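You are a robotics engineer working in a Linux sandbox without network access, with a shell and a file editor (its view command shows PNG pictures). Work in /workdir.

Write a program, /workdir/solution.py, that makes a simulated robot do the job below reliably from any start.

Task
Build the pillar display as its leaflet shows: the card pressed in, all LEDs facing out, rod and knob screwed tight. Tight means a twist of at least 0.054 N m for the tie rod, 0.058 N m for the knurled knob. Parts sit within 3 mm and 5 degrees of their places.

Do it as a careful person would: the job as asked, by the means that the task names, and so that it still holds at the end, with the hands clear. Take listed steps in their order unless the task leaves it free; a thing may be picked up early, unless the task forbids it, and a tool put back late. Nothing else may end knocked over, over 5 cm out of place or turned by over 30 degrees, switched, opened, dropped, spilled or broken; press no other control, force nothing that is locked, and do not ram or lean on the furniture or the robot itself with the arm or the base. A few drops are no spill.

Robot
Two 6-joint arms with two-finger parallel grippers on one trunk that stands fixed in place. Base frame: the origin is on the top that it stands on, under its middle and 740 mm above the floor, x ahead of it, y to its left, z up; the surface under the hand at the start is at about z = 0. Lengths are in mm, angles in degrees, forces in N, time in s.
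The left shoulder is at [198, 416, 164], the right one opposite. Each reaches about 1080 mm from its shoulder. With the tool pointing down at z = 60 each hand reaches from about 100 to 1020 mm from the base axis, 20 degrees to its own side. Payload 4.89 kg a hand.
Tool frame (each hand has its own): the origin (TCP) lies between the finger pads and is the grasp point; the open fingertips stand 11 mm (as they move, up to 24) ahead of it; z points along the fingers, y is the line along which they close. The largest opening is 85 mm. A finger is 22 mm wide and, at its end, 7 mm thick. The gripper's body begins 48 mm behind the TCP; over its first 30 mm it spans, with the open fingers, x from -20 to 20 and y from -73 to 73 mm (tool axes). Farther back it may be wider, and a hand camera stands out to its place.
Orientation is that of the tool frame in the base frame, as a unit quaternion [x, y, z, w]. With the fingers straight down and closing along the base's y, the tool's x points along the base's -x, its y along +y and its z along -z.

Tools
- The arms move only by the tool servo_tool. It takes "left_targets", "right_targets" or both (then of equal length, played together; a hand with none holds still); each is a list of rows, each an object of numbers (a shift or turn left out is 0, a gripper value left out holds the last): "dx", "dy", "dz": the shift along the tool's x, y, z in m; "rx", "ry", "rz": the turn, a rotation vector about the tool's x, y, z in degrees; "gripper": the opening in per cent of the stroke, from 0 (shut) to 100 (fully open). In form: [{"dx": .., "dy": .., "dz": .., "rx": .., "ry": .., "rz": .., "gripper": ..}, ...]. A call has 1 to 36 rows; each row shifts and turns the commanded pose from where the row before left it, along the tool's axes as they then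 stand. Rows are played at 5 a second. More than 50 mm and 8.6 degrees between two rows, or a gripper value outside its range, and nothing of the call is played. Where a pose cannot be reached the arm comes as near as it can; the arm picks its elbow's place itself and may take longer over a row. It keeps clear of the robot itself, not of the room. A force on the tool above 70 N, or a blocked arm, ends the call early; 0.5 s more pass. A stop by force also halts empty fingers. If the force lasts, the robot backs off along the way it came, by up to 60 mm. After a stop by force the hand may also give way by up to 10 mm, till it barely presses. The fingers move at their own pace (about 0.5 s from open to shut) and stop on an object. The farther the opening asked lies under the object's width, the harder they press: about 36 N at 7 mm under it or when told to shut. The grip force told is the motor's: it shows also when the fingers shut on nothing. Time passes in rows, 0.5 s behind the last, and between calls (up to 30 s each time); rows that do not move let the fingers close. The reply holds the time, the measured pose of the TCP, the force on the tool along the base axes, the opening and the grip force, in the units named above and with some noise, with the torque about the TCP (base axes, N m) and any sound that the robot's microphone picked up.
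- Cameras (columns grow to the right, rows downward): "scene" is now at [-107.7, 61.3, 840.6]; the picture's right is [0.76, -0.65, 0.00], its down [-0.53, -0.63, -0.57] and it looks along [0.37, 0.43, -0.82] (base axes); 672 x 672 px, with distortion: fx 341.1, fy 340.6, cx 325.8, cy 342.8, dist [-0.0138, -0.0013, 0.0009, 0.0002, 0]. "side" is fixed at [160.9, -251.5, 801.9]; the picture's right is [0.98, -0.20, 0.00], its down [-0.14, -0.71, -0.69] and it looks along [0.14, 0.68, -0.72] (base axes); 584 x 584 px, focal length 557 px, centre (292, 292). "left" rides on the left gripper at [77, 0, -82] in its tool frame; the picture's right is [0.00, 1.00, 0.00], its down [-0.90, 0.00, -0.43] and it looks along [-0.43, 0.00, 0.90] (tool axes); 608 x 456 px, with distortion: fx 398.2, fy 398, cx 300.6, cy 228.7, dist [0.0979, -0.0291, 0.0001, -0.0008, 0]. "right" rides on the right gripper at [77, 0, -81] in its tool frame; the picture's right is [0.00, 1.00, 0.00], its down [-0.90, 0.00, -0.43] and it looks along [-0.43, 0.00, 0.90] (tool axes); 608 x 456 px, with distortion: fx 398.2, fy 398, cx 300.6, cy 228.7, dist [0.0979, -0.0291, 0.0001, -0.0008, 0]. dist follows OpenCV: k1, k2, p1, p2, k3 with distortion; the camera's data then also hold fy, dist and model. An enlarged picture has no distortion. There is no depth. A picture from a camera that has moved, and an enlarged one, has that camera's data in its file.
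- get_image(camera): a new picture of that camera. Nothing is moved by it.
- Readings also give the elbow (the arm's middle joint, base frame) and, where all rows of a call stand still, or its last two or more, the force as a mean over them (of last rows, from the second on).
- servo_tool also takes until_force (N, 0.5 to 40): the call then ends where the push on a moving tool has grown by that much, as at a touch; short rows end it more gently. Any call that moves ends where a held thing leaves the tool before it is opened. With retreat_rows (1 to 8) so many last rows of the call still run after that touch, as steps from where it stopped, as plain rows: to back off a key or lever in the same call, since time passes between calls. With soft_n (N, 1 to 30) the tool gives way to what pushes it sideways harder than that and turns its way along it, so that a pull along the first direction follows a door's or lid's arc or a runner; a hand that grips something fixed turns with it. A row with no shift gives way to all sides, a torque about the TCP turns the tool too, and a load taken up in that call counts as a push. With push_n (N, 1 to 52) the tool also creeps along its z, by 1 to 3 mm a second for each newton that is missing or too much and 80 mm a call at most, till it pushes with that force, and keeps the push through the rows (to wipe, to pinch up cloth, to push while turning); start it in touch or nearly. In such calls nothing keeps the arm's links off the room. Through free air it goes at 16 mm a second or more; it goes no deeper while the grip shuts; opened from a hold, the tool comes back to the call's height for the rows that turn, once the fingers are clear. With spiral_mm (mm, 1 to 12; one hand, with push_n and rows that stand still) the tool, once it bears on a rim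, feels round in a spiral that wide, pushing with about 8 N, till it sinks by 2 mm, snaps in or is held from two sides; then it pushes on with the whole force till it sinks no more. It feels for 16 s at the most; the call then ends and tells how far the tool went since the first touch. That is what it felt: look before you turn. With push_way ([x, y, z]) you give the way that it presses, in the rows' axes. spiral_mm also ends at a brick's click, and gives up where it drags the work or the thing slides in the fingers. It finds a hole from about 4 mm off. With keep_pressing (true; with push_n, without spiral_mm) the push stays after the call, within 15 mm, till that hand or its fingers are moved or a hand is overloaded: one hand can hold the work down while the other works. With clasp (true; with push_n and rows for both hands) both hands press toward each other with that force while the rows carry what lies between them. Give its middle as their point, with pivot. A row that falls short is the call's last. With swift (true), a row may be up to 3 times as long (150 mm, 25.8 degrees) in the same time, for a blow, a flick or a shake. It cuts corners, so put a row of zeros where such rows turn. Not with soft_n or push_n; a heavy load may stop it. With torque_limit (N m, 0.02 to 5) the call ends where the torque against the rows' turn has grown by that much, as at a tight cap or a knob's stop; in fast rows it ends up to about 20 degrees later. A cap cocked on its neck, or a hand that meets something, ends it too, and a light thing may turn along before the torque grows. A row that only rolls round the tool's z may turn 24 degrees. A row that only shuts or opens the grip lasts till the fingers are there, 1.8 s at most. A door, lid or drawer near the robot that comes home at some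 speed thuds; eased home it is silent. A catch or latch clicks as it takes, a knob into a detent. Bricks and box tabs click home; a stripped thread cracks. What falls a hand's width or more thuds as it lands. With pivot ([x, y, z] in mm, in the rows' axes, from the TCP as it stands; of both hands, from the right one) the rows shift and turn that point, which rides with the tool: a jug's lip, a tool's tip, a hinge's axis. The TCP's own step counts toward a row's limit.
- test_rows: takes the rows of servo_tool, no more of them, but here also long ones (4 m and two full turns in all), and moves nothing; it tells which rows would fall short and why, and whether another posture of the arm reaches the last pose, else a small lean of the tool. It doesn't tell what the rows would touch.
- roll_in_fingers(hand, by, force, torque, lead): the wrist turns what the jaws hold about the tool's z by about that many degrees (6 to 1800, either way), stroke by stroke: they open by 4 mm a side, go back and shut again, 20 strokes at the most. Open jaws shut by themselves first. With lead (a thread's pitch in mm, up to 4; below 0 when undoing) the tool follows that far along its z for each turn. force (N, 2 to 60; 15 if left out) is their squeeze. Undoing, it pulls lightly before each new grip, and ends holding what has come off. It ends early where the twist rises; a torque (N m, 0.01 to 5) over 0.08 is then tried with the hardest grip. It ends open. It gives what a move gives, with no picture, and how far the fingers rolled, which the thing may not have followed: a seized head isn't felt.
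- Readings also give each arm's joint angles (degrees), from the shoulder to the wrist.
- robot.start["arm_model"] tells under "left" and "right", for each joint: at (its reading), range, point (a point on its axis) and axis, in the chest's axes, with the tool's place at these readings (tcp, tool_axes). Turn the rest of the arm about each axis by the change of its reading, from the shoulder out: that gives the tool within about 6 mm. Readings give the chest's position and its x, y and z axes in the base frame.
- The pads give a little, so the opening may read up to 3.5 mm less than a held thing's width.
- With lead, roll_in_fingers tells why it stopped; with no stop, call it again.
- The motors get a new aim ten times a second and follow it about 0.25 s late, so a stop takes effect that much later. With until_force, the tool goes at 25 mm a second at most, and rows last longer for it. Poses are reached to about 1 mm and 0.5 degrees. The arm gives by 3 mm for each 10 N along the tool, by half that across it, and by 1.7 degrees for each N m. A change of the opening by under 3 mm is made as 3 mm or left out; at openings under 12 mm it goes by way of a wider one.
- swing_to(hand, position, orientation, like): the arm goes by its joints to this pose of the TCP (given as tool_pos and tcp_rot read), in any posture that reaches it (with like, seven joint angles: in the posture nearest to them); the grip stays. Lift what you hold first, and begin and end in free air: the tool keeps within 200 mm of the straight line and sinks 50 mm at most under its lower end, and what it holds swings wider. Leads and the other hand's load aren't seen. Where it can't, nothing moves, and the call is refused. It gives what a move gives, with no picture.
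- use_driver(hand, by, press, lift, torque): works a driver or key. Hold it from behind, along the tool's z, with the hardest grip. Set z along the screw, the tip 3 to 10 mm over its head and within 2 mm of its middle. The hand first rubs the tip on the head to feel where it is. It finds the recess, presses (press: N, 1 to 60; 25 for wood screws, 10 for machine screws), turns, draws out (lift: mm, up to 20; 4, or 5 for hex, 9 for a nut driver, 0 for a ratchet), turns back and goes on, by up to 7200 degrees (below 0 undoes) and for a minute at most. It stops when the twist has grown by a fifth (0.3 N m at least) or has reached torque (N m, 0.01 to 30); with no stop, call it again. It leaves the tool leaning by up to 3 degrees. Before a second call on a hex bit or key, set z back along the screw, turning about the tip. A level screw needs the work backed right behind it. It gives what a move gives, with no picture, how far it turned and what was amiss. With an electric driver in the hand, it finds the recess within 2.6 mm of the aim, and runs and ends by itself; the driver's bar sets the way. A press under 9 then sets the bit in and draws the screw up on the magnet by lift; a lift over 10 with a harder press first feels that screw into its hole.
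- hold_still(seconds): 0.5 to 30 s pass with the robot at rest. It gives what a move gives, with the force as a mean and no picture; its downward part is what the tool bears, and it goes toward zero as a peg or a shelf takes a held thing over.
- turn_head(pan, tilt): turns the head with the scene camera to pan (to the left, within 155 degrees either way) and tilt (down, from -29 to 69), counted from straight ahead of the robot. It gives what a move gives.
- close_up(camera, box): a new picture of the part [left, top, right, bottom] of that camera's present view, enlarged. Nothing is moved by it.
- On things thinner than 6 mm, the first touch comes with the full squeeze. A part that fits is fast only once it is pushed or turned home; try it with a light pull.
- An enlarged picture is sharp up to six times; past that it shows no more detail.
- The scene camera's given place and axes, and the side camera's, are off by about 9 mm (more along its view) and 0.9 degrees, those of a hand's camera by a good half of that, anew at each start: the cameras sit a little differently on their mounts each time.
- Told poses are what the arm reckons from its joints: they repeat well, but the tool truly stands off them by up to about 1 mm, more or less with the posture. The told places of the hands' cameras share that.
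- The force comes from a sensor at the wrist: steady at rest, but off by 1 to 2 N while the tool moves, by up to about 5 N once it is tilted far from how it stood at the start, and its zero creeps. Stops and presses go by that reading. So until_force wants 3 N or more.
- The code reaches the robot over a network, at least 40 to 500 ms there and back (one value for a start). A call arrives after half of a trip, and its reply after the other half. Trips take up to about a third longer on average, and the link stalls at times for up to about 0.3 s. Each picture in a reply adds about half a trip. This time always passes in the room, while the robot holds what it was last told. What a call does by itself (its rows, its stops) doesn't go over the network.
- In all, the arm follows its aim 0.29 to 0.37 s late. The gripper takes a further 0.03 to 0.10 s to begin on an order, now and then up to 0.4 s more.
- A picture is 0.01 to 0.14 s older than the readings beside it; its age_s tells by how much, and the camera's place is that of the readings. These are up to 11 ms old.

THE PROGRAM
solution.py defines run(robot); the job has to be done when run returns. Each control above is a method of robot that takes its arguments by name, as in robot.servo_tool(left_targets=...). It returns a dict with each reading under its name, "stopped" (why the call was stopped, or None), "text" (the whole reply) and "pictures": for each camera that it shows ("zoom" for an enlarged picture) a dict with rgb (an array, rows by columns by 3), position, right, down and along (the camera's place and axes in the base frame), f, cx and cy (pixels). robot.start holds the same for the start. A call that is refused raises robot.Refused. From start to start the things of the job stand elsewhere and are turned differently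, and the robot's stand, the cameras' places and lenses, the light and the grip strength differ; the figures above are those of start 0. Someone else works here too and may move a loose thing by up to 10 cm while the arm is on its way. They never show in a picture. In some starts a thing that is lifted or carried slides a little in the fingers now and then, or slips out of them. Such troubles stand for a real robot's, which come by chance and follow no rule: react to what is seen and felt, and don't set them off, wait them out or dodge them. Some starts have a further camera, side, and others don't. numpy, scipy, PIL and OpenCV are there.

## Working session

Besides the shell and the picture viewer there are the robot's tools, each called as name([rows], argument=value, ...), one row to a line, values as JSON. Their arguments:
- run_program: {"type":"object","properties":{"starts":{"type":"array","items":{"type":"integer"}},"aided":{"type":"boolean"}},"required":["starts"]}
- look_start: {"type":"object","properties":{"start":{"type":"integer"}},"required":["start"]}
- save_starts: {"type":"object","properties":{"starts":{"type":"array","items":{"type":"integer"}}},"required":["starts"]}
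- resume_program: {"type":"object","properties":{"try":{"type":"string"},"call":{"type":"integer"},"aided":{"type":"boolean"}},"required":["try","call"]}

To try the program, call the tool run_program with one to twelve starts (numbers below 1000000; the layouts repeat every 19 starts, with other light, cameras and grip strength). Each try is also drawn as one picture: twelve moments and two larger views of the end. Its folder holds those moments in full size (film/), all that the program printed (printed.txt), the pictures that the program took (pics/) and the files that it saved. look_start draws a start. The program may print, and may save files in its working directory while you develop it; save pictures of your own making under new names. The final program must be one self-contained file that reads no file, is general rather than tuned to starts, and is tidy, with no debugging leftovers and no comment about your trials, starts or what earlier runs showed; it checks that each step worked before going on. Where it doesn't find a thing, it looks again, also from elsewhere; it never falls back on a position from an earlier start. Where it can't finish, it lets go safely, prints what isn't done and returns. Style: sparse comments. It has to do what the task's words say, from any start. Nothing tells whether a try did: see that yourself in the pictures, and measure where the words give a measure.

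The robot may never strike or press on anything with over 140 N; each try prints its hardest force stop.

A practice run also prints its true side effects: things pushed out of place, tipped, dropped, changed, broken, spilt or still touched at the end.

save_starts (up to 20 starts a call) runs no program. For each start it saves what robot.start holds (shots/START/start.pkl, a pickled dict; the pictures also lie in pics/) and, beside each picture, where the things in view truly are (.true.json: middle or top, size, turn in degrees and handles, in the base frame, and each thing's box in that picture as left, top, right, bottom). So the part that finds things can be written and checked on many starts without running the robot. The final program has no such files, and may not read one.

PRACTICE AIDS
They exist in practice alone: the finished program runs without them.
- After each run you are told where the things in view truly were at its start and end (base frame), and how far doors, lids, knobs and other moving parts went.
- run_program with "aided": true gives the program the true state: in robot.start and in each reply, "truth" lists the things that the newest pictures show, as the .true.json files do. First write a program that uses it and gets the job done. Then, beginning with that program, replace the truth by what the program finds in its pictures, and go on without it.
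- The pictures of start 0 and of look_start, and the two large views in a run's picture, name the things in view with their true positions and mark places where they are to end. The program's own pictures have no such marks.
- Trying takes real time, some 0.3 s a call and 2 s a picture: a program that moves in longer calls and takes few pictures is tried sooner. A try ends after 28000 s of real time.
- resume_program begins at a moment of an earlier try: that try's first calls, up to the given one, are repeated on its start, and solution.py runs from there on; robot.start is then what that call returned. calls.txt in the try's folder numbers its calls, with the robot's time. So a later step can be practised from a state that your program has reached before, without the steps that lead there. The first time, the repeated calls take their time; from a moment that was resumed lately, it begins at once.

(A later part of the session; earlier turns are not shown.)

```bash
cd /workdir && ls && ls dev src && wc -l src/*.py && cat src/a_shapes.py src/b_arm.py
```

```text
dev
pics
runs
shots
solution.py
src
start0
summ.py
summ2.py
dev:
base0.py
base1.py
build.py
chk.py
det_test.py
drops.py
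ed.py
hand2.py
hand_test.py
he4.npy
layouts.py
lib.py
m1.py
m2.py
m3.py
m4.py
meas.py
mont.py
notes.py
plan_test.py
probe.py
self.py
show.py
slips.py
t.py
tail_survey.py
why.py

src:
a_shapes.py
b_arm.py
c_plan.py
d_view.py
e_find.py
f_rig.py
g_sight.py
h_job.py
  202 src/a_shapes.py
  208 src/b_arm.py
  210 src/c_plan.py
  188 src/d_view.py
  176 src/e_find.py
  211 src/f_rig.py
  259 src/g_sight.py
  295 src/h_job.py
 1749 total
"""Builds the pillar display: card, tie rod, four posts, four LED modules, cap and knob.

Lengths are in mm and angles in degrees; poses are 4 x 4 matrices.
"""
import itertools
import math
from contextlib import suppress

import cv2
import numpy as np
from scipy.optimize import least_squares
from scipy.spatial.transform import Rotation

UP = np.array([0.0, 0.0, 1.0])


class Trouble(Exception):
    """A step did not work."""


# ---------------------------------------------------------------- poses

def shift(x=0.0, y=0.0, z=0.0):
    T = np.eye(4)
    T[:3, 3] = x, y, z
    return T


def turn(x=0.0, y=0.0, z=0.0):
    T = np.eye(4)
    T[:3, :3] = Rotation.from_rotvec([x, y, z], degrees=True).as_matrix()
    return T


def flat(x, y, yaw, z=0.0):
    return shift(x, y, z) @ turn(z=yaw)


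def twist(v):
    return shift(*v[:3]) @ turn(*v[3:6])


def untwist(T):
    return np.r_[T[:3, 3], Rotation.from_matrix(T[:3, :3]).as_rotvec(degrees=True)]


def apply(T, points):
    return np.asarray(points, float) @ T[:3, :3].T + T[:3, 3]


def yaw_of(T):
    return math.degrees(math.atan2(T[1, 0], T[0, 0]))


def norm(v):
    return np.linalg.norm(v, axis=-1)


def gap(A, B):
    """Distance and angle between two poses."""
    v = untwist(inv(A) @ B)
    return norm(v[:3]), norm(v[3:])


def blend(A, B, f):
    v = untwist(inv(A) @ B)
    return A @ twist(f * v)


inv = np.linalg.inv
DOWN = turn(y=180)


# ---------------------------------------------------------------- the kit

def box(hx, hy, z0, z1, x=0.0, y=0.0):
    return np.array([[x - hx, y - hy, z0], [x + hx, y + hy, z1]], float)


def outline(hx, hy, z, x=0.0, y=0.0):
    c = [(x + i * hx, y + j * hy, z) for i, j in ((-1, -1), (1, -1), (1, 1), (-1, 1))]
    return [(c[k], c[(k + 1) % 4]) for k in range(4)]


def uprights(hx, hy, z0, z1, x=0.0, y=0.0):
    return [((x + i * hx, y + j * hy, z0), (x + i * hx, y + j * hy, z1)) for i in (-1, 1) for j in (-1, 1)]


def circle(r, z, x=0.0, y=0.0, n=16):
    c = [(x + r * math.cos(a), y + r * math.sin(a), z) for a in np.linspace(0, 2 * math.pi, n + 1)]
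    return list(zip(c, c[1:]))


def cross(z, outer, groove, core):
    """The section of a corner post."""
    quarter = [(core, groove), (outer, groove), (outer, outer), (groove, outer), (groove, core)]
    c = [tuple(p) for a in range(0, 360, 90) for p in apply(flat(0, 0, a, z), np.c_[quarter, np.zeros(5)])]
    return list(zip(c, c[1:] + c[:1]))


def slab(hx, hy, z0, z1, y=0.0):
    return outline(hx, hy, z0, y=y) + uprights(hx, hy, z0, z1, y=y) + outline(hx, hy, z1, y=y)


class Shape:
    """Boxes, round pieces (radius, foot, top) and the edges that show in pictures."""

    def __init__(self, boxes=(), rounds=(), edges=()):
        self.boxes = np.array(list(boxes) + [box(r, r, a, b) for r, a, b in rounds])
        self.screens = np.array(list(boxes) + [box(0.7 * r, 0.7 * r, a, b) for r, a, b in rounds])
        self.rounds = rounds
        self.edges = np.array(edges, float).reshape(-1, 2, 3)
        self.bounds = np.array([self.boxes[:, 0].min(0), self.boxes[:, 1].max(0)])
        self.height = self.bounds[1, 2]


CORNERS = ((1, 1), (-1, 1), (-1, -1), (1, -1))
POST_HOLES = ((0, -32), (0, 32), (-55, -32), (-55, 32))
RACK_SLOTS = (-81, -27, 27, 81)

SHAPES = {
    'base': Shape(
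        [box(65, 65, 0, 34), box(20.1, 4.5, 34, 42, y=17)],
        edges=outline(65, 65, 34) + outline(20.1, 4.5, 42, y=17)
        + [e for i, j in CORNERS for e in outline(8.95, 8.95, 34, 37.5 * i, 37.5 * j)]),
    'holder': Shape([box(80, 55, 0, 28)], edges=outline(80, 55, 28) + outline(80, 55, 0)),
    'rack': Shape([box(50, 105, 0, 28)], edges=outline(50, 105, 28) + outline(50, 105, 0)),
    'card': Shape(
        [box(20, 1, 7, 59), box(16, 1, 0, 7), box(13, 3.5, 34, 52)], edges=slab(20, 1, 7, 59) + outline(16, 1, 0)),
    'rod': Shape(rounds=[(5.95, 7.1, 123), (3, 125.2, 155.5), (2.1, 155.5, 157.1), (3, 0, 6)]),
    'post': Shape(
        [box(7.5, 7.5, 0, 141)],
        edges=uprights(7.5, 7.5, 2, 139) + cross(141, 6.65, 3, 3.55) + cross(1.4, 7.5, 2.1, 3.55)),
    'module': Shape(
        [box(29.4, 2.5, 0, 120, y=-4), box(33, 1.5, 1.3, 118.7), box(24.5, 2.5, 2, 118, y=4)],
        edges=slab(29.4, 2.5, 0, 120, y=-4) + slab(33, 1.5, 1.3, 118.7)[:8] + outline(32.4, 0.8, 120)[1::2]
        + slab(24.5, 2.5, 2, 118, y=4)),
    'cap': Shape(
        [box(49.5, 49.5, 0, 12), box(17, 17, 12, 26)],
        edges=outline(49.5, 49.5, 12) + outline(17, 17, 26) + circle(3.4, 26, n=8)),
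    'knob': Shape(rounds=[(13.6, 0, 17)]),
}

SEATS = {
    'card': [shift(0, 17, 35.5)],
    'rod': [shift(z=26.5)],
    'post': [shift(37.5 * i, 37.5 * j, 14) for i, j in CORNERS],
    'module': [turn(z=a) @ shift(0, -37.5, 34) for a in (0, 90, 180, 270)],
    'cap': [shift(z=148.5)],
    'knob': [shift(z=174.5)],
}
# How far above its seat a part meets the mouth that takes it.
STROKE = {'card': 6.5, 'rod': 7.5, 'post': 20, 'module': 121, 'cap': 35, 'knob': 9}
# Turns about its own axis that leave a part the same.
TURNS = {'card': (0,), 'post': range(0, 360, 90), 'module': (0,), 'cap': range(0, 360, 90),
         'rod': range(0, 360, 45), 'knob': range(0, 360, 45)}
ORDER = ('card', 'rod') + ('post',) * 4 + ('module',) * 4 + ('cap', 'knob')


class Thing:
    """A thing that lies on the table (no parent) or rides on another thing or in a hand."""

    def __init__(self, kind, local, parent=None):
        self.kind, self.local, self.parent = kind, local, parent
        self.shape = SHAPES[kind]
        self.home = None if parent is None else (parent, local)

    @property
    def T(self):
        return self.local if self.parent is None else self.parent.T @ self.local

    def attach(self, parent, T):
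        self.parent = parent
        self.local = T if parent is None else inv(parent.T) @ T

    def corners(self):
        return apply(self.T, list(itertools.product(*self.shape.bounds.T)))


def stock(holder, rack):
    """The parts as they come, standing in the two holders."""
    parts = [Thing('card', shift(55, 32, 4), holder), Thing('rod', shift(54, -33, 4), holder)]
    parts += [Thing('post', shift(x, y, 4), holder) for x, y in POST_HOLES]
    return parts + [Thing('module', shift(0, y, 4), rack) for y in RACK_SLOTS]


def box_distances(points, T, boxes):
    """Signed distance from each point to the nearest of the boxes at pose T."""
    p = (points - T[:3, 3]) @ T[:3, :3]
    best = np.inf
    for low, high in boxes:
        d = np.abs(p - (low + high) / 2) - (high - low) / 2
        best = np.minimum(best, norm(np.maximum(d, 0)) + np.minimum(d.max(-1), 0))
    return best


def fill(low, high, largest):
    """Balls (x, y, z, radius) that fill a box."""
    low, high = np.minimum(low, high), np.maximum(low, high)
    r = min((high - low).min() / 2, largest)
    axes = [np.linspace(a + r, b - r, math.ceil((b - a - 2 * r) / (1.5 * r) - 1e-6) + 1) for a, b in zip(low, high)]
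    return np.array([(*p, r) for p in itertools.product(*axes)])


# ---------------------------------------------------------------- the arms

PAD = 12.0  # a grasp's point lies this far ahead of the TCP
SAG = 24.0  # how far a part may slide in the fingers and still be held
HOVER = SAG + 8
OVERHEAD = 190.0  # above everything on the table
MAST = np.array([(0, 0, 35, 62), (45, 0, 100, 45), (-55, 0, 100, 45)]
                + [(13 - 0.2 * z, 0, z, 40) for z in range(140, 800, 50)] + [(-140, 0, 860, 100)], float)


def finger_boxes(opening):
    half = opening / 2
    tip = math.sqrt(57 ** 2 - (half - 5) ** 2) - 32.5
    one = [((-11, half, tip - 7), (11, half + 7, tip)), ((-11, half, tip - 38), (11, half + 14, tip - 6)),
           ((-14, half + 2, tip - 58), (14, half + 32, tip - 40)), ((-18, 20, -84), (18, 65 + opening / 8, -56)),
           ((-18, half / 2 + 8, -58), (18, half / 2 + 48, tip - 58))]
    one = np.array(one, float)
    return np.sort(np.concatenate([one, one * (1, -1, 1)]), axis=1)


def hand_balls(opening, known={}):
    """The gripper and its camera as balls in the tool frame, margins included."""
    key = round(opening)
    if key not in known:
        balls = [fill(low, high, 5 if high[2] > -30 else 10) for low, high in finger_boxes(key)]
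        balls = np.concatenate(balls) + (0, 0, 0, 1)
        body = [(0, 0, -74, 28), (0, 22, -74, 27), (0, -22, -74, 27), (0, 0, -115, 44), (0, 0, -155, 46),
                (83, 0, -96, 26), (55, 0, -112, 22), (-44, 0, -102, 31)]
        known[key] = np.concatenate([balls, body])
    return known[key]


def part_balls(shape):
    """A held part as balls, with the room that it takes if it slides down in the fingers."""
    low, high = shape.bounds
    return fill(np.minimum(low, -6) * (1, 1, 0) - SAG * UP, np.maximum(high, 6), 9)


class Arm:
    """A UR5e in its elbow-up posture.

    A config is (heading, reach and height of the wrist, pitch, lean, roll), angles in radians.
    """
    UPPER, FORE, SHOULDER, ASIDE, WRIST, TOOL = 425.0, 392.0, 164.0, 134.0, 100.0, 242.0
    HOUSING = (70.0, 115.0, 160.0)

    def __init__(self, name, foot):
        self.name, self.foot = name, np.array([foot[0], foot[1], 0.0])
        self.side = -1.0 if name == 'left' else 1.0
        self.column = np.array([(*foot[:2], z, r) for z, r in ((15, 80), (80, 66), (160, 66), (195, 62))])
        self.T, self.aim = np.eye(4), np.eye(4)
        self.opening, self.shut, self.held = 85.0, False, None
        self.eye, self.calibrated = np.eye(4), False

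    def axes(self, heading, pitch):
        zero = np.zeros_like(heading)
        ahead = np.stack([np.cos(heading), np.sin(heading), zero], -1)
        left = np.stack([-np.sin(heading), np.cos(heading), zero], -1)
        c, s = np.cos(pitch)[..., None], np.sin(pitch)[..., None]
        return ahead, left, c * ahead - s * UP, -s * ahead - c * UP

    def config(self, T):
        x, z = T[..., :3, 0], T[..., :3, 2]
        w = T[..., :3, 3] - self.TOOL * z - self.foot
        reach = np.sqrt(np.maximum(w[..., 0] ** 2 + w[..., 1] ** 2 - self.ASIDE ** 2, 0))
        heading = np.arctan2(w[..., 1], w[..., 0]) - self.side * np.arctan2(self.ASIDE, reach)
        heading = (heading + math.pi) % (2 * math.pi) - math.pi
        ahead, left, _, _ = self.axes(heading, heading)
        pitch = np.arctan2(-(z * ahead).sum(-1), -z[..., 2])
        link = self.axes(heading, pitch)[2]
        lean = np.arcsin(np.clip((z * left).sum(-1), -1, 1))
        roll = np.arctan2((x * np.cross(z, link)).sum(-1), -(x * link).sum(-1))
        return np.stack([heading, reach, w[..., 2], pitch, lean, roll], -1)

    def pose(self, c):
        heading, reach, height, pitch, lean, roll = np.moveaxis(c, -1, 0)
        ahead, left, link, down = self.axes(heading, pitch)
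        z = np.cos(lean)[..., None] * down + np.sin(lean)[..., None] * left
        x = np.sin(roll)[..., None] * np.cross(z, link) - np.cos(roll)[..., None] * link
        T = np.zeros(heading.shape + (4, 4))
        T[..., :3, 0], T[..., :3, 1], T[..., :3, 2], T[..., 3, 3] = x, np.cross(z, x), z, 1
        T[..., :3, 3] = (self.foot + reach[..., None] * ahead + self.side * self.ASIDE * left
                         + height[..., None] * UP + self.TOOL * z)
        return T

    def links(self, T):
        """For poses T: the room left to the joints' limits, and the links as balls."""
        heading, reach, height, pitch, lean, roll = np.moveaxis(self.config(T), -1, 0)
        ahead, left, link, _ = self.axes(heading, pitch)
        inward = self.side * left
        a, h = reach - self.WRIST * np.cos(pitch), height + self.WRIST * np.sin(pitch) - self.SHOULDER
        span = np.maximum(np.hypot(a, h), 40)
        lift = np.arctan2(a, h) - np.arccos(
            np.clip((span ** 2 + self.UPPER ** 2 - self.FORE ** 2) / (2 * span * self.UPPER), -1, 1))
        room = np.minimum.reduce([
            span - 162, 800 - span, reach - 50, 3 * (166 - np.degrees(np.abs(heading))),
            3 * (168 - np.degrees(np.abs(roll))), 3 * (np.degrees(lift) + 88), 3 * (66 - np.degrees(np.abs(lean)))])
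        shoulder = self.foot + self.SHOULDER * UP
        elbow = shoulder + self.UPPER * (np.sin(lift)[:, None] * ahead + np.cos(lift)[:, None] * UP)
        wrist = shoulder + a[:, None] * ahead + h[:, None] * UP
        hand, z = T[:, :3, 3] - self.TOOL * T[:, :3, 2], T[:, :3, 2]
        balls = [(shoulder + s * inward, 64) for s in self.HOUSING]
        balls += [(shoulder + f * (elbow - shoulder) + 138 * inward, 60) for f in np.linspace(0.1, 0.9, 7)]
        balls += [(elbow + s * inward, 72) for s in (7, 80, 150)]
        balls += [(elbow + f * (wrist - elbow) + 7 * inward, 54) for f in np.linspace(0.15, 0.9, 6)]
        balls += [(wrist + s * inward, 54) for s in (-15, 60, 130)]
        balls += [(wrist + self.ASIDE * inward - 25 * link, 54), (hand - 50 * link, 54),
                  (hand - 20 * z, 54), (hand + 45 * z, 50)]
        return room, np.stack([np.c_[p, np.full(len(p), r)] for p, r in balls], 1)

    def carried(self, T, balls):
        """Balls given in the tool frame, at poses T."""
        points = np.einsum('nij,kj->nki', T[:, :3, :3], balls[:, :3]) + T[:, None, :3, 3]
        return np.concatenate([points, np.broadcast_to(balls[:, 3:], points.shape[:2] + (1,))], -1)

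    def body(self, T, opening):
        """The hand as a few large balls, with the margin that the robot keeps to itself."""
        hand = [(0, 0, -80, 44), (0, 0, -120, 54), (83, 0, -96, 35), (-44, 0, -102, 41)]
        for s in (-1, 1):
            hand += [(0, s * (opening / 2 + 7), 8, 29), (0, s * (opening / 2 + 18), -28, 32),
                     (0, s * (50 + opening / 8), -62, 34)]
        return self.carried(T, np.array(hand))


def ball_gaps(a, b):
    """The least gap between balls a (poses, balls, 4) and balls b, for each pose."""
    d = norm(a[:, :, None, :3] - b[..., None, :, :3]) - a[:, :, None, 3] - b[..., None, :, 3]
    return d.min((1, 2))


def walls(ends):
    far, left, right = ends
    return [(np.eye(4), np.array([b], float)) for b in (
        [(far - 10, -3000, 0), (3000, 3000, 3000)], [(-3000, left + 20, 0), (3000, 3000, 3000)],
        [(-3000, -3000, 0), (3000, right - 20, 3000)])]


class World:
    """What stands where, and how much room an arm has among it."""

    def __init__(self, arms):
        self.arms, self.things, self.fixed, self.margin = arms, [], [], 0.0

    def other(self, arm):
        return self.arms[arm is self.arms[0]]

    def fence(self, leaflet, ends):
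        """Takes in the walls, the leaflet and whatever stands beyond the kit on either side."""
        ys = [t.T[1, 3] for t in self.things] + [leaflet[1, 3]]
        spans = [(-210, 210), (-3000, min(ys) - leaflet[1, 3] - 260), (max(ys) - leaflet[1, 3] + 260, 3000)]
        self.fixed = [(leaflet @ turn(y=35), np.array([[(0, a, -10), (60, b, 330)]], float)) for a, b in spans]
        self.fixed += [(leaflet, np.array([[(120, a, 0), (200, b, 170)]], float)) for a, b in spans[:1]]
        self.fixed += [(np.eye(4), np.array([b], float)) for b in (
            [(150, -3000, 0), (3000, min(ys) - 200, 75)], [(150, max(ys) + 200, 0), (3000, 3000, 75)])]
        self.fixed += walls(ends)

    def on(self, parent, kind=None):
        return [t for t in self.things if t.parent is parent and kind in (None, t.kind)]

    def solids(self, ignore=()):
        loose = [t for t in self.things if not isinstance(t.parent, Arm) and t not in ignore]
        return [(t.T, t.shape.boxes) for t in loose] + self.fixed

    def ball_room(self, balls, ignore=(), cap=40.0):
        room = np.minimum((balls[..., 2] - balls[..., 3]).min(-1) + 1, cap)
        for T, boxes in self.solids(ignore):
            corners = apply(T, list(itertools.product(*zip(boxes[:, 0].min(0), boxes[:, 1].max(0)))))
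            reach = balls[..., 3:] + cap
            near = ((balls[..., :3] > corners.min(0) - reach) & (balls[..., :3] < corners.max(0) + reach)).all(-1)
            if near.any():
                picked = balls[near]
                np.minimum.at(room, np.nonzero(near)[0], box_distances(picked[:, :3], T, boxes) - picked[:, 3])
        return room

    def room(self, arm, poses, opening, ignore=(), load=None):
        """The least free distance at each pose; below zero it is out of reach or touches something."""
        T = np.array(poses).reshape(-1, 4, 4)
        room, links = arm.links(T)
        whole = np.concatenate([links, arm.body(T, opening)], 1)
        columns = np.concatenate([a.column for a in self.arms])
        shoulder = 0.6 * links[:, 1:2] + 0.4 * links[:, 2:3] + (0, 0, 0, 10)
        upper = np.concatenate([links[:, :10] - (0, 0, 0, 6), shoulder], 1)
        room = np.minimum.reduce([room, ball_gaps(whole[:, 22:], upper),
                                  ball_gaps(whole[:, 13:], columns), ball_gaps(whole[:, 3:], MAST)]) - self.margin
        live = room > -5
        if live.any():
            hand = hand_balls(opening) if load is None else np.concatenate([hand_balls(opening), load])
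            hand = arm.carried(T[live], hand)
            room[live] = np.minimum.reduce([room[live], self.ball_room(links[live], ignore),
                                            self.ball_room(hand, ignore, 20.0)])
            if load is not None:
                robot = np.concatenate([links[live, :10], np.tile(arm.column, (live.sum(), 1, 1))], 1)
                room[live] = np.minimum(room[live], ball_gaps(hand[:, -len(load):], robot))
        return room

    def swing(self, arm, ignore=()):
        """The headings that the arm can turn to before its shoulder sweeps into something."""
        now = arm.config(arm.T)[0]
        headings = now + np.radians(np.arange(-200, 201))
        inward = arm.side * arm.axes(headings, headings)[1]
        balls = [np.c_[arm.foot + arm.SHOULDER * UP + s * inward, np.full(len(inward), 64)] for s in arm.HOUSING]
        room = self.ball_room(np.stack(balls, 1), ignore) - self.margin / 2
        tight = room < min(room[200], 1) - 0.01
        above, below = np.nonzero(tight[200:])[0], np.nonzero(tight[200::-1])[0]
        return (headings[201 - below[0]] if len(below) else -math.pi,
                headings[199 + above[0]] if len(above) else math.pi)
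```

```bash
cd /workdir && cat src/c_plan.py src/d_view.py
```

```text
# ---------------------------------------------------------------- choosing grasps

SPARE, LOOSE = 18.0, 8.0  # the opening over a part's width when taking it and when letting go


class Grasp:
    """Where the tool is in a part's frame."""

    def __init__(self, yaw, tilt, height, width, aside=0.0, cost=0.0, y=0.0):
        self.G = shift(0, y, height) @ turn(z=yaw) @ shift(aside) @ DOWN @ turn(y=tilt) @ shift(z=-PAD)
        self.width = width
        self.cost = cost + (tilt / 15) ** 2 + abs(aside) / 10


def above(floor, tilt):
    """The grasp's height at which the lower corner of a tilted finger is at floor."""
    t = math.radians(abs(tilt))
    return floor + 12.5 * math.cos(t) + 11 * math.sin(t)


def grasps(kind, to_seat=True):
    halves, quarters, eighths = (0, 180), range(0, 360, 90), range(0, 360, 45)
    if kind == 'card':
        return [Grasp(a, t, h, 7, math.copysign(s, t), (h - 46) / 4 + s / 3) for a in halves
                for t in (0, 8, -8, 16, -16, 22, -22, 32, -32) for h in (46, 52) for s in (0, 9)]
    if kind == 'rod':
        return [Grasp(a, 0, 108, 12) for a in eighths]
    if kind == 'post':
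        return [Grasp(a, t, 121, 15) for a in quarters for t in (0, 15, -15, 28, -28, 42)]
    if kind == 'module':
        return [Grasp(a, t, 106, 13, math.copysign(s, t), 3 * (t > 0), 0.5) for a in halves
                for t in (-16, -22, 22, -32, 32, -42, 42) for s in (4, 10)]
    if kind == 'cap':
        return [Grasp(a, t, above(13.5, t), 34) for a in quarters for t in (0, 14, -14, 28, -28, 42, -42)]
    if kind == 'knob':
        return [Grasp(a, t, above(2, t), 28) for a in eighths for t in ((0,) if to_seat else (0, 20, -20, 38, -38))]
    return [Grasp(a, t, above(35.5, t), 9, y=17) for a in halves for t in (0, 15, -15, 30, -30, 42)]


def raised(T, height):
    return shift(z=height) @ T


def stroke_of(part, parent):
    """How far a part is lowered into its place on a parent, or on the table."""
    return 0 if parent is None else STROKE[part.kind] if parent.kind == 'base' else 24


class Option:
    """An arm and a grasp that take a part to a seat on a parent, or to a place on the table."""

    def __init__(self, cost, part, arm, grasp, parent, seat):
        self.cost, self.part, self.arm, self.grasp, self.parent, self.seat = cost, part, arm, grasp, parent, seat
        self.stroke = stroke_of(part, parent)

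    @property
    def target(self):
        return self.seat if self.parent is None else self.parent.T @ self.seat


def cheapest(options):
    return min(filter(None, options), key=lambda o: o.cost, default=None)


class Planner:
    def __init__(self, world):
        self.world = world

    def rate(self, arm, strokes, opening, ignore=(), load=None):
        """The cost of each stroke (a list of poses); infinite where it cannot be made."""
        T = np.array(strokes)
        config, cost = arm.config(T), np.full(len(T), np.inf)
        low, high = self.world.swing(arm, ignore)
        live = (config[..., 0].min(1) >= low) & (config[..., 0].max(1) <= high)
        if live.any():
            room = self.world.room(arm, T[live], opening, ignore, load).reshape(live.sum(), -1).min(1)
            reach, roll = config[live, 0, 1], config[live, 0, 5]
            cost[live] = np.where(room < 0, np.inf, np.maximum(8 - room, 0) ** 2 / 12 + (roll / 2.2) ** 2
                                  + np.maximum(np.abs(reach - 450) - 200, 0) / 60)
        return cost

    def seating(self, part, arm, grasp, parent, seats, extra=0.0):
        """The best of the seats for a part in this grasp, or None."""
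        frame, stroke = np.eye(4) if parent is None else parent.T, stroke_of(part, parent)
        rises = sorted({0, min(stroke, 18), min(stroke, 45), stroke + HOVER})
        strokes = [[raised(frame @ S @ grasp.G, h) for h in rises] for S in seats]
        costs = extra + self.rate(arm, strokes, grasp.width + LOOSE, [part])
        return Option(costs.min(), part, arm, grasp, parent, seats[costs.argmin()]) if costs.min() < np.inf else None

    def best(self, part, choices, parent, seats, extra=0.0):
        """The best way to take a part and bring it to one of the seats, or None."""
        best, rises = None, (0, 25, stroke_of(part, part.parent) + HOVER)
        for arm in self.world.arms:
            picks = self.rate(arm, [[raised(part.T @ g.G, h) for h in rises] for g in choices],
                              choices[0].width + SPARE, [part])
            picks += [g.cost + 4 * (not arm.calibrated) for g in choices]
            for k in np.argsort(picks):
                if picks[k] + 0.5 >= (best.cost if best else np.inf):
                    break
                best = cheapest([best, self.seating(part, arm, choices[k], parent, seats, picks[k] + extra)])
        return best

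    def inset(self, T):
        """How near a place is to a shoulder; what stands there is in the way, so it goes first and comes last."""
        return max(0.0, 330 - min(norm(T[:2, 3] - arm.foot[:2]) for arm in self.world.arms))

    def open_seats(self, part, base):
        """The base, its free seats for a part, and what each costs."""
        taken = [t.local[:3, 3] for t in self.world.on(base, part.kind)]
        seats = [S @ turn(z=a) for S in SEATS[part.kind] if all(norm(S[:3, 3] - p) > 10 for p in taken)
                 for a in TURNS[part.kind]]
        extra = np.array([self.inset(base.T @ S) / 5 for S in seats])
        return base, seats, extra - extra.min()

    def to_base(self, part, base):
        return self.best(part, grasps(part.kind), *self.open_seats(part, base))

    def next_move(self, kind, base):
        """The best way to bring a part of this kind to the base, or None."""
        parts = [t for t in self.world.things if t.kind == kind and t.parent is not base]
        for part in sorted(parts, key=lambda t: (t.parent is not None, -self.inset(t.T), t.T[0, 3])):
            option = self.to_base(part, base)
            if option:
                return option

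    def relay(self, part, base, spots):
        """A way to set a part down at one of the spots, from where it can be taken to the base."""
        kept = part.local
        for spot in spots:
            seats = [flat(*spot, a) for a in range(0, 360, 45)]
            option = self.best(part, grasps(part.kind, False), None, seats)
            if option:
                part.local = option.seat
                onward = self.to_base(part, base)
                part.local = kept
                if onward:
                    return option

    def drag(self, thing, offset):
        """A way to slide the base by its card slot, or the rack by a module, or None."""
        riders = self.world.on(thing)
        goal = shift(*offset) @ thing.T
        rim = np.array([e[0] + f * (e[1] - e[0]) for e in thing.shape.edges[:4] for f in np.arange(0, 1, 0.1)])
        rim = np.c_[rim[:, :2], np.full(len(rim), 9.0), np.full(len(rim), 1.0)]
        before, after = (self.world.ball_room(np.c_[apply(T, rim[:, :3]), rim[:, 3]][None], [thing] + riders)[0]
                         for T in (thing.T, goal))
        if after < min(before, 6) or (thing.kind == 'base' and riders):
            return None
        handles = [thing] if thing.kind == 'base' else sorted(riders, key=lambda t: self.inset(t.T))
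        for handle in handles:
            choices, options = grasps(handle.kind), []
            for arm in self.world.arms:
                here = [handle.T @ g.G for g in choices]
                costs = self.rate(arm, [[T, raised(T, 36)] for T in here], choices[0].width + SPARE, [handle])
                kept, thing.local = thing.local, goal
                costs += self.rate(arm, [[shift(*offset, h) @ T for h in (0, 36)] for T in here],
                                   choices[0].width + LOOSE, [handle])
                thing.local = kept
                options += [Option(c + g.cost + 4 * (not arm.calibrated), handle, arm, g, None, shift(*offset) @ handle.T)
                            for c, g in zip(costs, choices) if c < np.inf]
            if options:
                return cheapest(options)

    def rehearse(self, base, kinds):
        """How many parts of these kinds can be brought to the base in turn; a part on the table may be relayed."""
        things, arms = self.world.things, self.world.arms
        kept, count = ([(t.parent, t.local) for t in things], [arm.T for arm in arms]), 0
        self.world.margin += 3
        for kind in kinds:
            if kind in ('cap', 'knob'):
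                ghost = Thing(kind, base.T @ SEATS[kind][0])
                option = self.to_base(ghost, base)
                ghost = [t for t in things if t.kind == kind]
            else:
                option = self.next_move(kind, base)
                ghost = [option.part] if option else []
            if option is None:
                break
            for part in ghost:
                part.attach(base, option.target)
            option.arm.T, count = option.target @ option.grasp.G, count + 1
        self.world.margin -= 3
        for thing, (parent, local) in zip(things, kept[0]):
            thing.parent, thing.local = parent, local
        for arm, T in zip(arms, kept[1]):
            arm.T = T
        return count

    def make_room(self, base, rack, kinds):
        """The least offsets of the rack and the base with which the arms get at all seats and parts."""
        foot = min((arm.foot for arm in self.world.arms), key=lambda p: norm(base.T[:3, 3] - p))
        along = rack.T[:2, 1] * np.sign(rack.T[:2, 1] @ (rack.T[:3, 3] - foot)[:2])
        bearing = math.degrees(math.atan2(*(base.T[:3, 3] - foot)[1::-1]))
        outward = [d * turn(z=bearing + a)[:2, 0] for d in (15, 30, 44) for a in (0, 35, -35, 65, -65)]
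        still = [np.zeros(2)]
        pairs = itertools.product(still + [d * along for d in range(15, 106, 15) if self.drag(rack, d * along)],
                                  still + outward)
        kept, best = (rack.local, base.local), (-1, None)
        for pair in sorted(pairs, key=lambda p: norm(p[0]) + 2.5 * norm(p[1])):
            rack.local, base.local = shift(*pair[0]) @ kept[0], kept[1]
            if pair[1].any() and not self.drag(base, pair[1]):
                continue
            base.local = shift(*pair[1]) @ kept[1]
            best = max(best, (self.rehearse(base, kinds), pair), key=lambda b: b[0])
            if best[0] == len(kinds):
                break
        rack.local, base.local = kept
        return best[1]


# ---------------------------------------------------------------- pictures

MOUNT = shift(76.85, 0, -81.6) @ turn(y=-25.4) @ turn(z=90)
HAND_FOCAL, HAND_CENTRE, HAND_SIZE = 398.0, np.array([300.6, 228.7]), np.array([608.0, 456.0])


class View:
    """An undistorted picture with the pose of its camera, and the boxes and balls of the robot that hide things."""

    def __init__(self, rgb, f, centre, told, arm=None, screens=(), balls=np.zeros((0, 4))):
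        self.rgb, self.f, self.centre, self.told = np.asarray(rgb, np.float32), f, np.array(centre), told
        self.arm, self.screens, self.balls, self.tensors = arm, list(screens), balls, {}

    @property
    def T(self):
        return self.told if self.arm is None else self.told @ self.arm.eye

    def pixels(self, points):
        """The pixels of points given in the camera's frame."""
        return points[..., :2] / np.maximum(points[..., 2:], 1) * self.f + self.centre

    def project(self, points):
        return self.pixels(apply(inv(self.T), points))

    def inside(self, uv, margin=3):
        return ((uv >= margin) & (uv < np.array(self.rgb.shape[1::-1]) - 1 - margin)).all(-1)

    def visible(self, points, screens):
        """Which points are in the picture and not hidden by the boxes."""
        eye, seen = self.T[:3, 3], self.inside(self.project(points), 5)
        rays, centres = (points - eye) / norm(points - eye)[:, None], self.balls[:, :3] - eye
        along = np.clip(rays @ centres.T, 0, norm(points - eye)[:, None])
        seen &= (norm(rays[:, None] * along[..., None] - centres) > self.balls[:, 3]).all(1)
        for T, boxes in screens + self.screens:
            p, e = apply(inv(T), points), apply(inv(T), eye)
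            ray = (e - p) / norm(e - p)[:, None] + 1e-9
            a, b = ((boxes[:, None, 0] + 0.35 - p) / ray), ((boxes[:, None, 1] - 0.35 - p) / ray)
            enter, leave = np.minimum(a, b).max(-1), np.maximum(a, b).min(-1)
            seen &= ~((enter < leave) & (leave > 0) & (enter < norm(e - p))).any(0)
        return seen

    def sample(self, image, uv):
        uv = np.asarray(uv, np.float32)
        grid = uv.reshape(len(uv), -1, 2)
        values = cv2.remap(image, grid[..., 0], grid[..., 1], cv2.INTER_LINEAR)
        return values.reshape(uv.shape[:-1] + image.shape[2:])

    def strength(self, uv, normals, blur):
        """How clearly an edge with these normals shows at the pixels, from 0 to 1."""
        blur = round(4 * blur) / 4
        if blur not in self.tensors:
            image = cv2.GaussianBlur(np.log(self.rgb + 15), (0, 0), blur)
            gx, gy = (cv2.Sobel(image, cv2.CV_32F, *d) * blur / 4 for d in ((1, 0), (0, 1)))
            self.tensors[blur] = np.stack([(gx * gx).sum(2), 2 * (gx * gy).sum(2), (gy * gy).sum(2)], -1)
        xx, xy, yy = np.moveaxis(self.sample(self.tensors[blur], uv), -1, 0)
        nx, ny = np.moveaxis(normals, -1, 0)
        across = np.sqrt(np.maximum(xx * nx * nx + xy * nx * ny + yy * ny * ny, 0))
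        return across / (across + 2 * np.sqrt(np.maximum(xx + yy - across ** 2, 0)) + 0.08)

    def colour(self, points):
        return self.sample(cv2.GaussianBlur(self.rgb, (0, 0), 1.0), self.project(points)) + 4


def edges_of(thing, eye):
    """A thing's edges in its own frame, with the outlines of its round pieces as seen from eye."""
    edges = list(thing.shape.edges)
    e = apply(inv(thing.T), eye)
    bearing, distance = math.atan2(e[1], e[0]), max(math.hypot(e[0], e[1]), 1e-6)
    for r, foot, top in thing.shape.rounds:
        half = math.acos(min(r / distance, 1))
        for z in (foot, top):
            facing = (e[2] > top) if z == top else (e[2] < foot)
            span = math.pi if facing else half
            angles = bearing + np.linspace(-span, span, 13 if facing else 7)
            rim = np.c_[r * np.cos(angles), r * np.sin(angles), np.full(len(angles), z)]
            edges += list(np.stack([rim[:-1], rim[1:]], 1)) if span > 0.1 else []
        for a in (bearing - half, bearing + half) if half > 0.1 else ():
            edges.append([(r * math.cos(a), r * math.sin(a), z) for z in (foot, top)])
    return np.array(edges, float).reshape(-1, 2, 3)


class Match:
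    """Lays the edges of some things, moved together about a frame, over those in a picture.

    With along, only the edges that run that way are used.
    """

    def __init__(self, view, things, frame, others=(), along=None):
        self.view, self.things, self.frame = view, things, frame
        self.x = np.zeros(6)
        points, tangents, owners = [], [], []
        for k, thing in enumerate(things):
            edges = apply(thing.T, edges_of(thing, view.T[:3, 3]))
            lengths = norm(np.diff(view.project(edges), axis=1)[:, 0])
            for (a, b), length in zip(edges, lengths):
                count = min(int(1.1 * math.sqrt(max(length - 2, 0))), 30)
                points += [a + (b - a) * (i + 0.75) / (count + 0.5) for i in range(count)]
                tangents += [(b - a) / norm(b - a)] * count
                owners += [k] * count
        points, tangents = np.reshape(points, (-1, 3)), np.reshape(tangents, (-1, 3))
        screens = [(t.T, t.shape.screens) for t in things] + [(t.T, t.shape.boxes + [[-1.5], [1.5]]) for t in others]
        seen = view.visible(points, screens)
        if along is not None:
            seen &= np.abs(tangents @ along) > 0.7
        self.owners = np.array(owners, int)[seen]
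        self.points = apply(inv(frame), points[seen])
        self.tangents = tangents[seen] @ frame[:3, :3]
        self.fits = np.zeros(len(self.points), bool)
        self.scale = view.f / np.median(norm(points - view.T[:3, 3])) if len(points) else 1.0

    @property
    def T(self):
        return self.frame @ twist(self.x)

    @property
    def change(self):
        """The motion, in the base frame, that takes the things to where they were seen."""
        return self.T @ inv(self.frame)

    def pixels(self, x, points=None):
        return self.view.project(apply(self.frame @ twist(x), self.points if points is None else points))

    def normals(self):
        t = self.pixels(self.x, self.points + 0.1 * self.tangents) - self.pixels(self.x)
        return t[:, ::-1] * (-1, 1) / np.maximum(norm(t), 1e-9)[:, None]

    def search(self, reach, step=1.2):
        """Tries every twist within reach, on a grid that moves the edges by step at a time."""
        if len(self.points) < 5:
            return self
        grid, moves, uv = [], [], self.pixels(self.x)
        step = max(step * self.scale, 1.5)
        for axis in np.nonzero(reach)[0]:
            moves.append(self.pixels(self.x + np.eye(6)[axis]) - uv)
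            count = min(math.ceil(reach[axis] * np.percentile(norm(moves[-1]), 80) / step), 14)
            grid.append(np.linspace(-reach[axis], reach[axis], 2 * count + 1))
        grid = np.array(list(itertools.product(*grid)))
        pick = slice(None, None, len(uv) // 250 + 1)
        tried = uv[pick] + np.einsum('ga,anj->gnj', grid, np.array(moves)[:, pick])
        score = self.view.strength(tried, self.normals()[pick], step / 2).mean(1)
        score *= 1 - 0.04 * ((grid / np.abs(grid).max(0)) ** 2).sum(1)
        self.x[np.nonzero(reach)[0]] += grid[score.argmax()]
        return self

    def find_edges(self, reach):
        """For each point, the best edge across it within reach (pixels)."""
        uv, n = self.pixels(self.x), self.normals()
        across, along = np.arange(-math.ceil(reach) - 1.5, math.ceil(reach) + 1.6, 0.5), np.arange(-2, 3)
        grid = uv[:, None, None] + n[:, None, None] * across[:, None, None] \
            + (n[:, ::-1] * (1, -1))[:, None, None] * along[:, None]
        profile = self.view.sample(cv2.GaussianBlur(self.view.rgb, (0, 0), 0.8), grid).mean(2)
        slope = norm(profile[:, 3:] - profile[:, :-3]) / 1.5
        across = (across[3:] + across[:-3])[1:-1] / 2
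        middle = slope[:, 1:-1]
        peaks = (middle >= slope[:, :-2]) & (middle > slope[:, 2:]) & (middle > 1.8)
        score = peaks * middle * np.exp(-0.5 * (across / (0.7 * reach)) ** 2)
        k, rows = score.argmax(1), np.arange(len(uv))
        a, b, c = slope[rows, k], slope[rows, k + 1], slope[rows, k + 2]
        self.targets = uv + n * (across[k] + 0.25 * np.clip((a - c) / (a - 2 * b + c - 1e-9), -1, 1))[:, None]
        self.across, self.found = n, (score.max(1) > 0) & self.view.inside(uv, 4)

    def errors(self, uv):
        return ((uv - self.targets) * self.across).sum(1)

    def refine(self, sigma, reaches=(1.8, 1.0, 0.6)):
        """Least squares over the twist; sigma is how far each of its parts is thought to be off."""
        if len(self.points) < 5:
            return self
        sigma = np.array(sigma, float)
        free = np.eye(6)[sigma > 0]
        for reach in np.maximum(np.array(reaches) * self.scale, np.linspace(3, 1.5, len(reaches))):
            self.find_edges(reach)
            noise = reach / 4

            def residuals(v):
                e = self.errors(self.pixels(v @ free))[self.found] / noise
                return np.r_[np.sign(e) * np.sqrt(np.log1p(e ** 2) / 3), v / sigma[sigma > 0]]
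            if len(free):
                self.x = least_squares(residuals, free @ self.x, method='lm').x @ free
        self.fits = self.found & (np.abs(self.errors(self.pixels(self.x))) < max(0.8, 0.3 * self.scale))
        return self

    def support(self, thing=None):
        """The share of the visible edge that the picture bears out."""
        fits = self.fits if thing is None else self.fits[self.owners == self.things.index(thing)]
        return fits.sum() / (len(fits) + 4)
```

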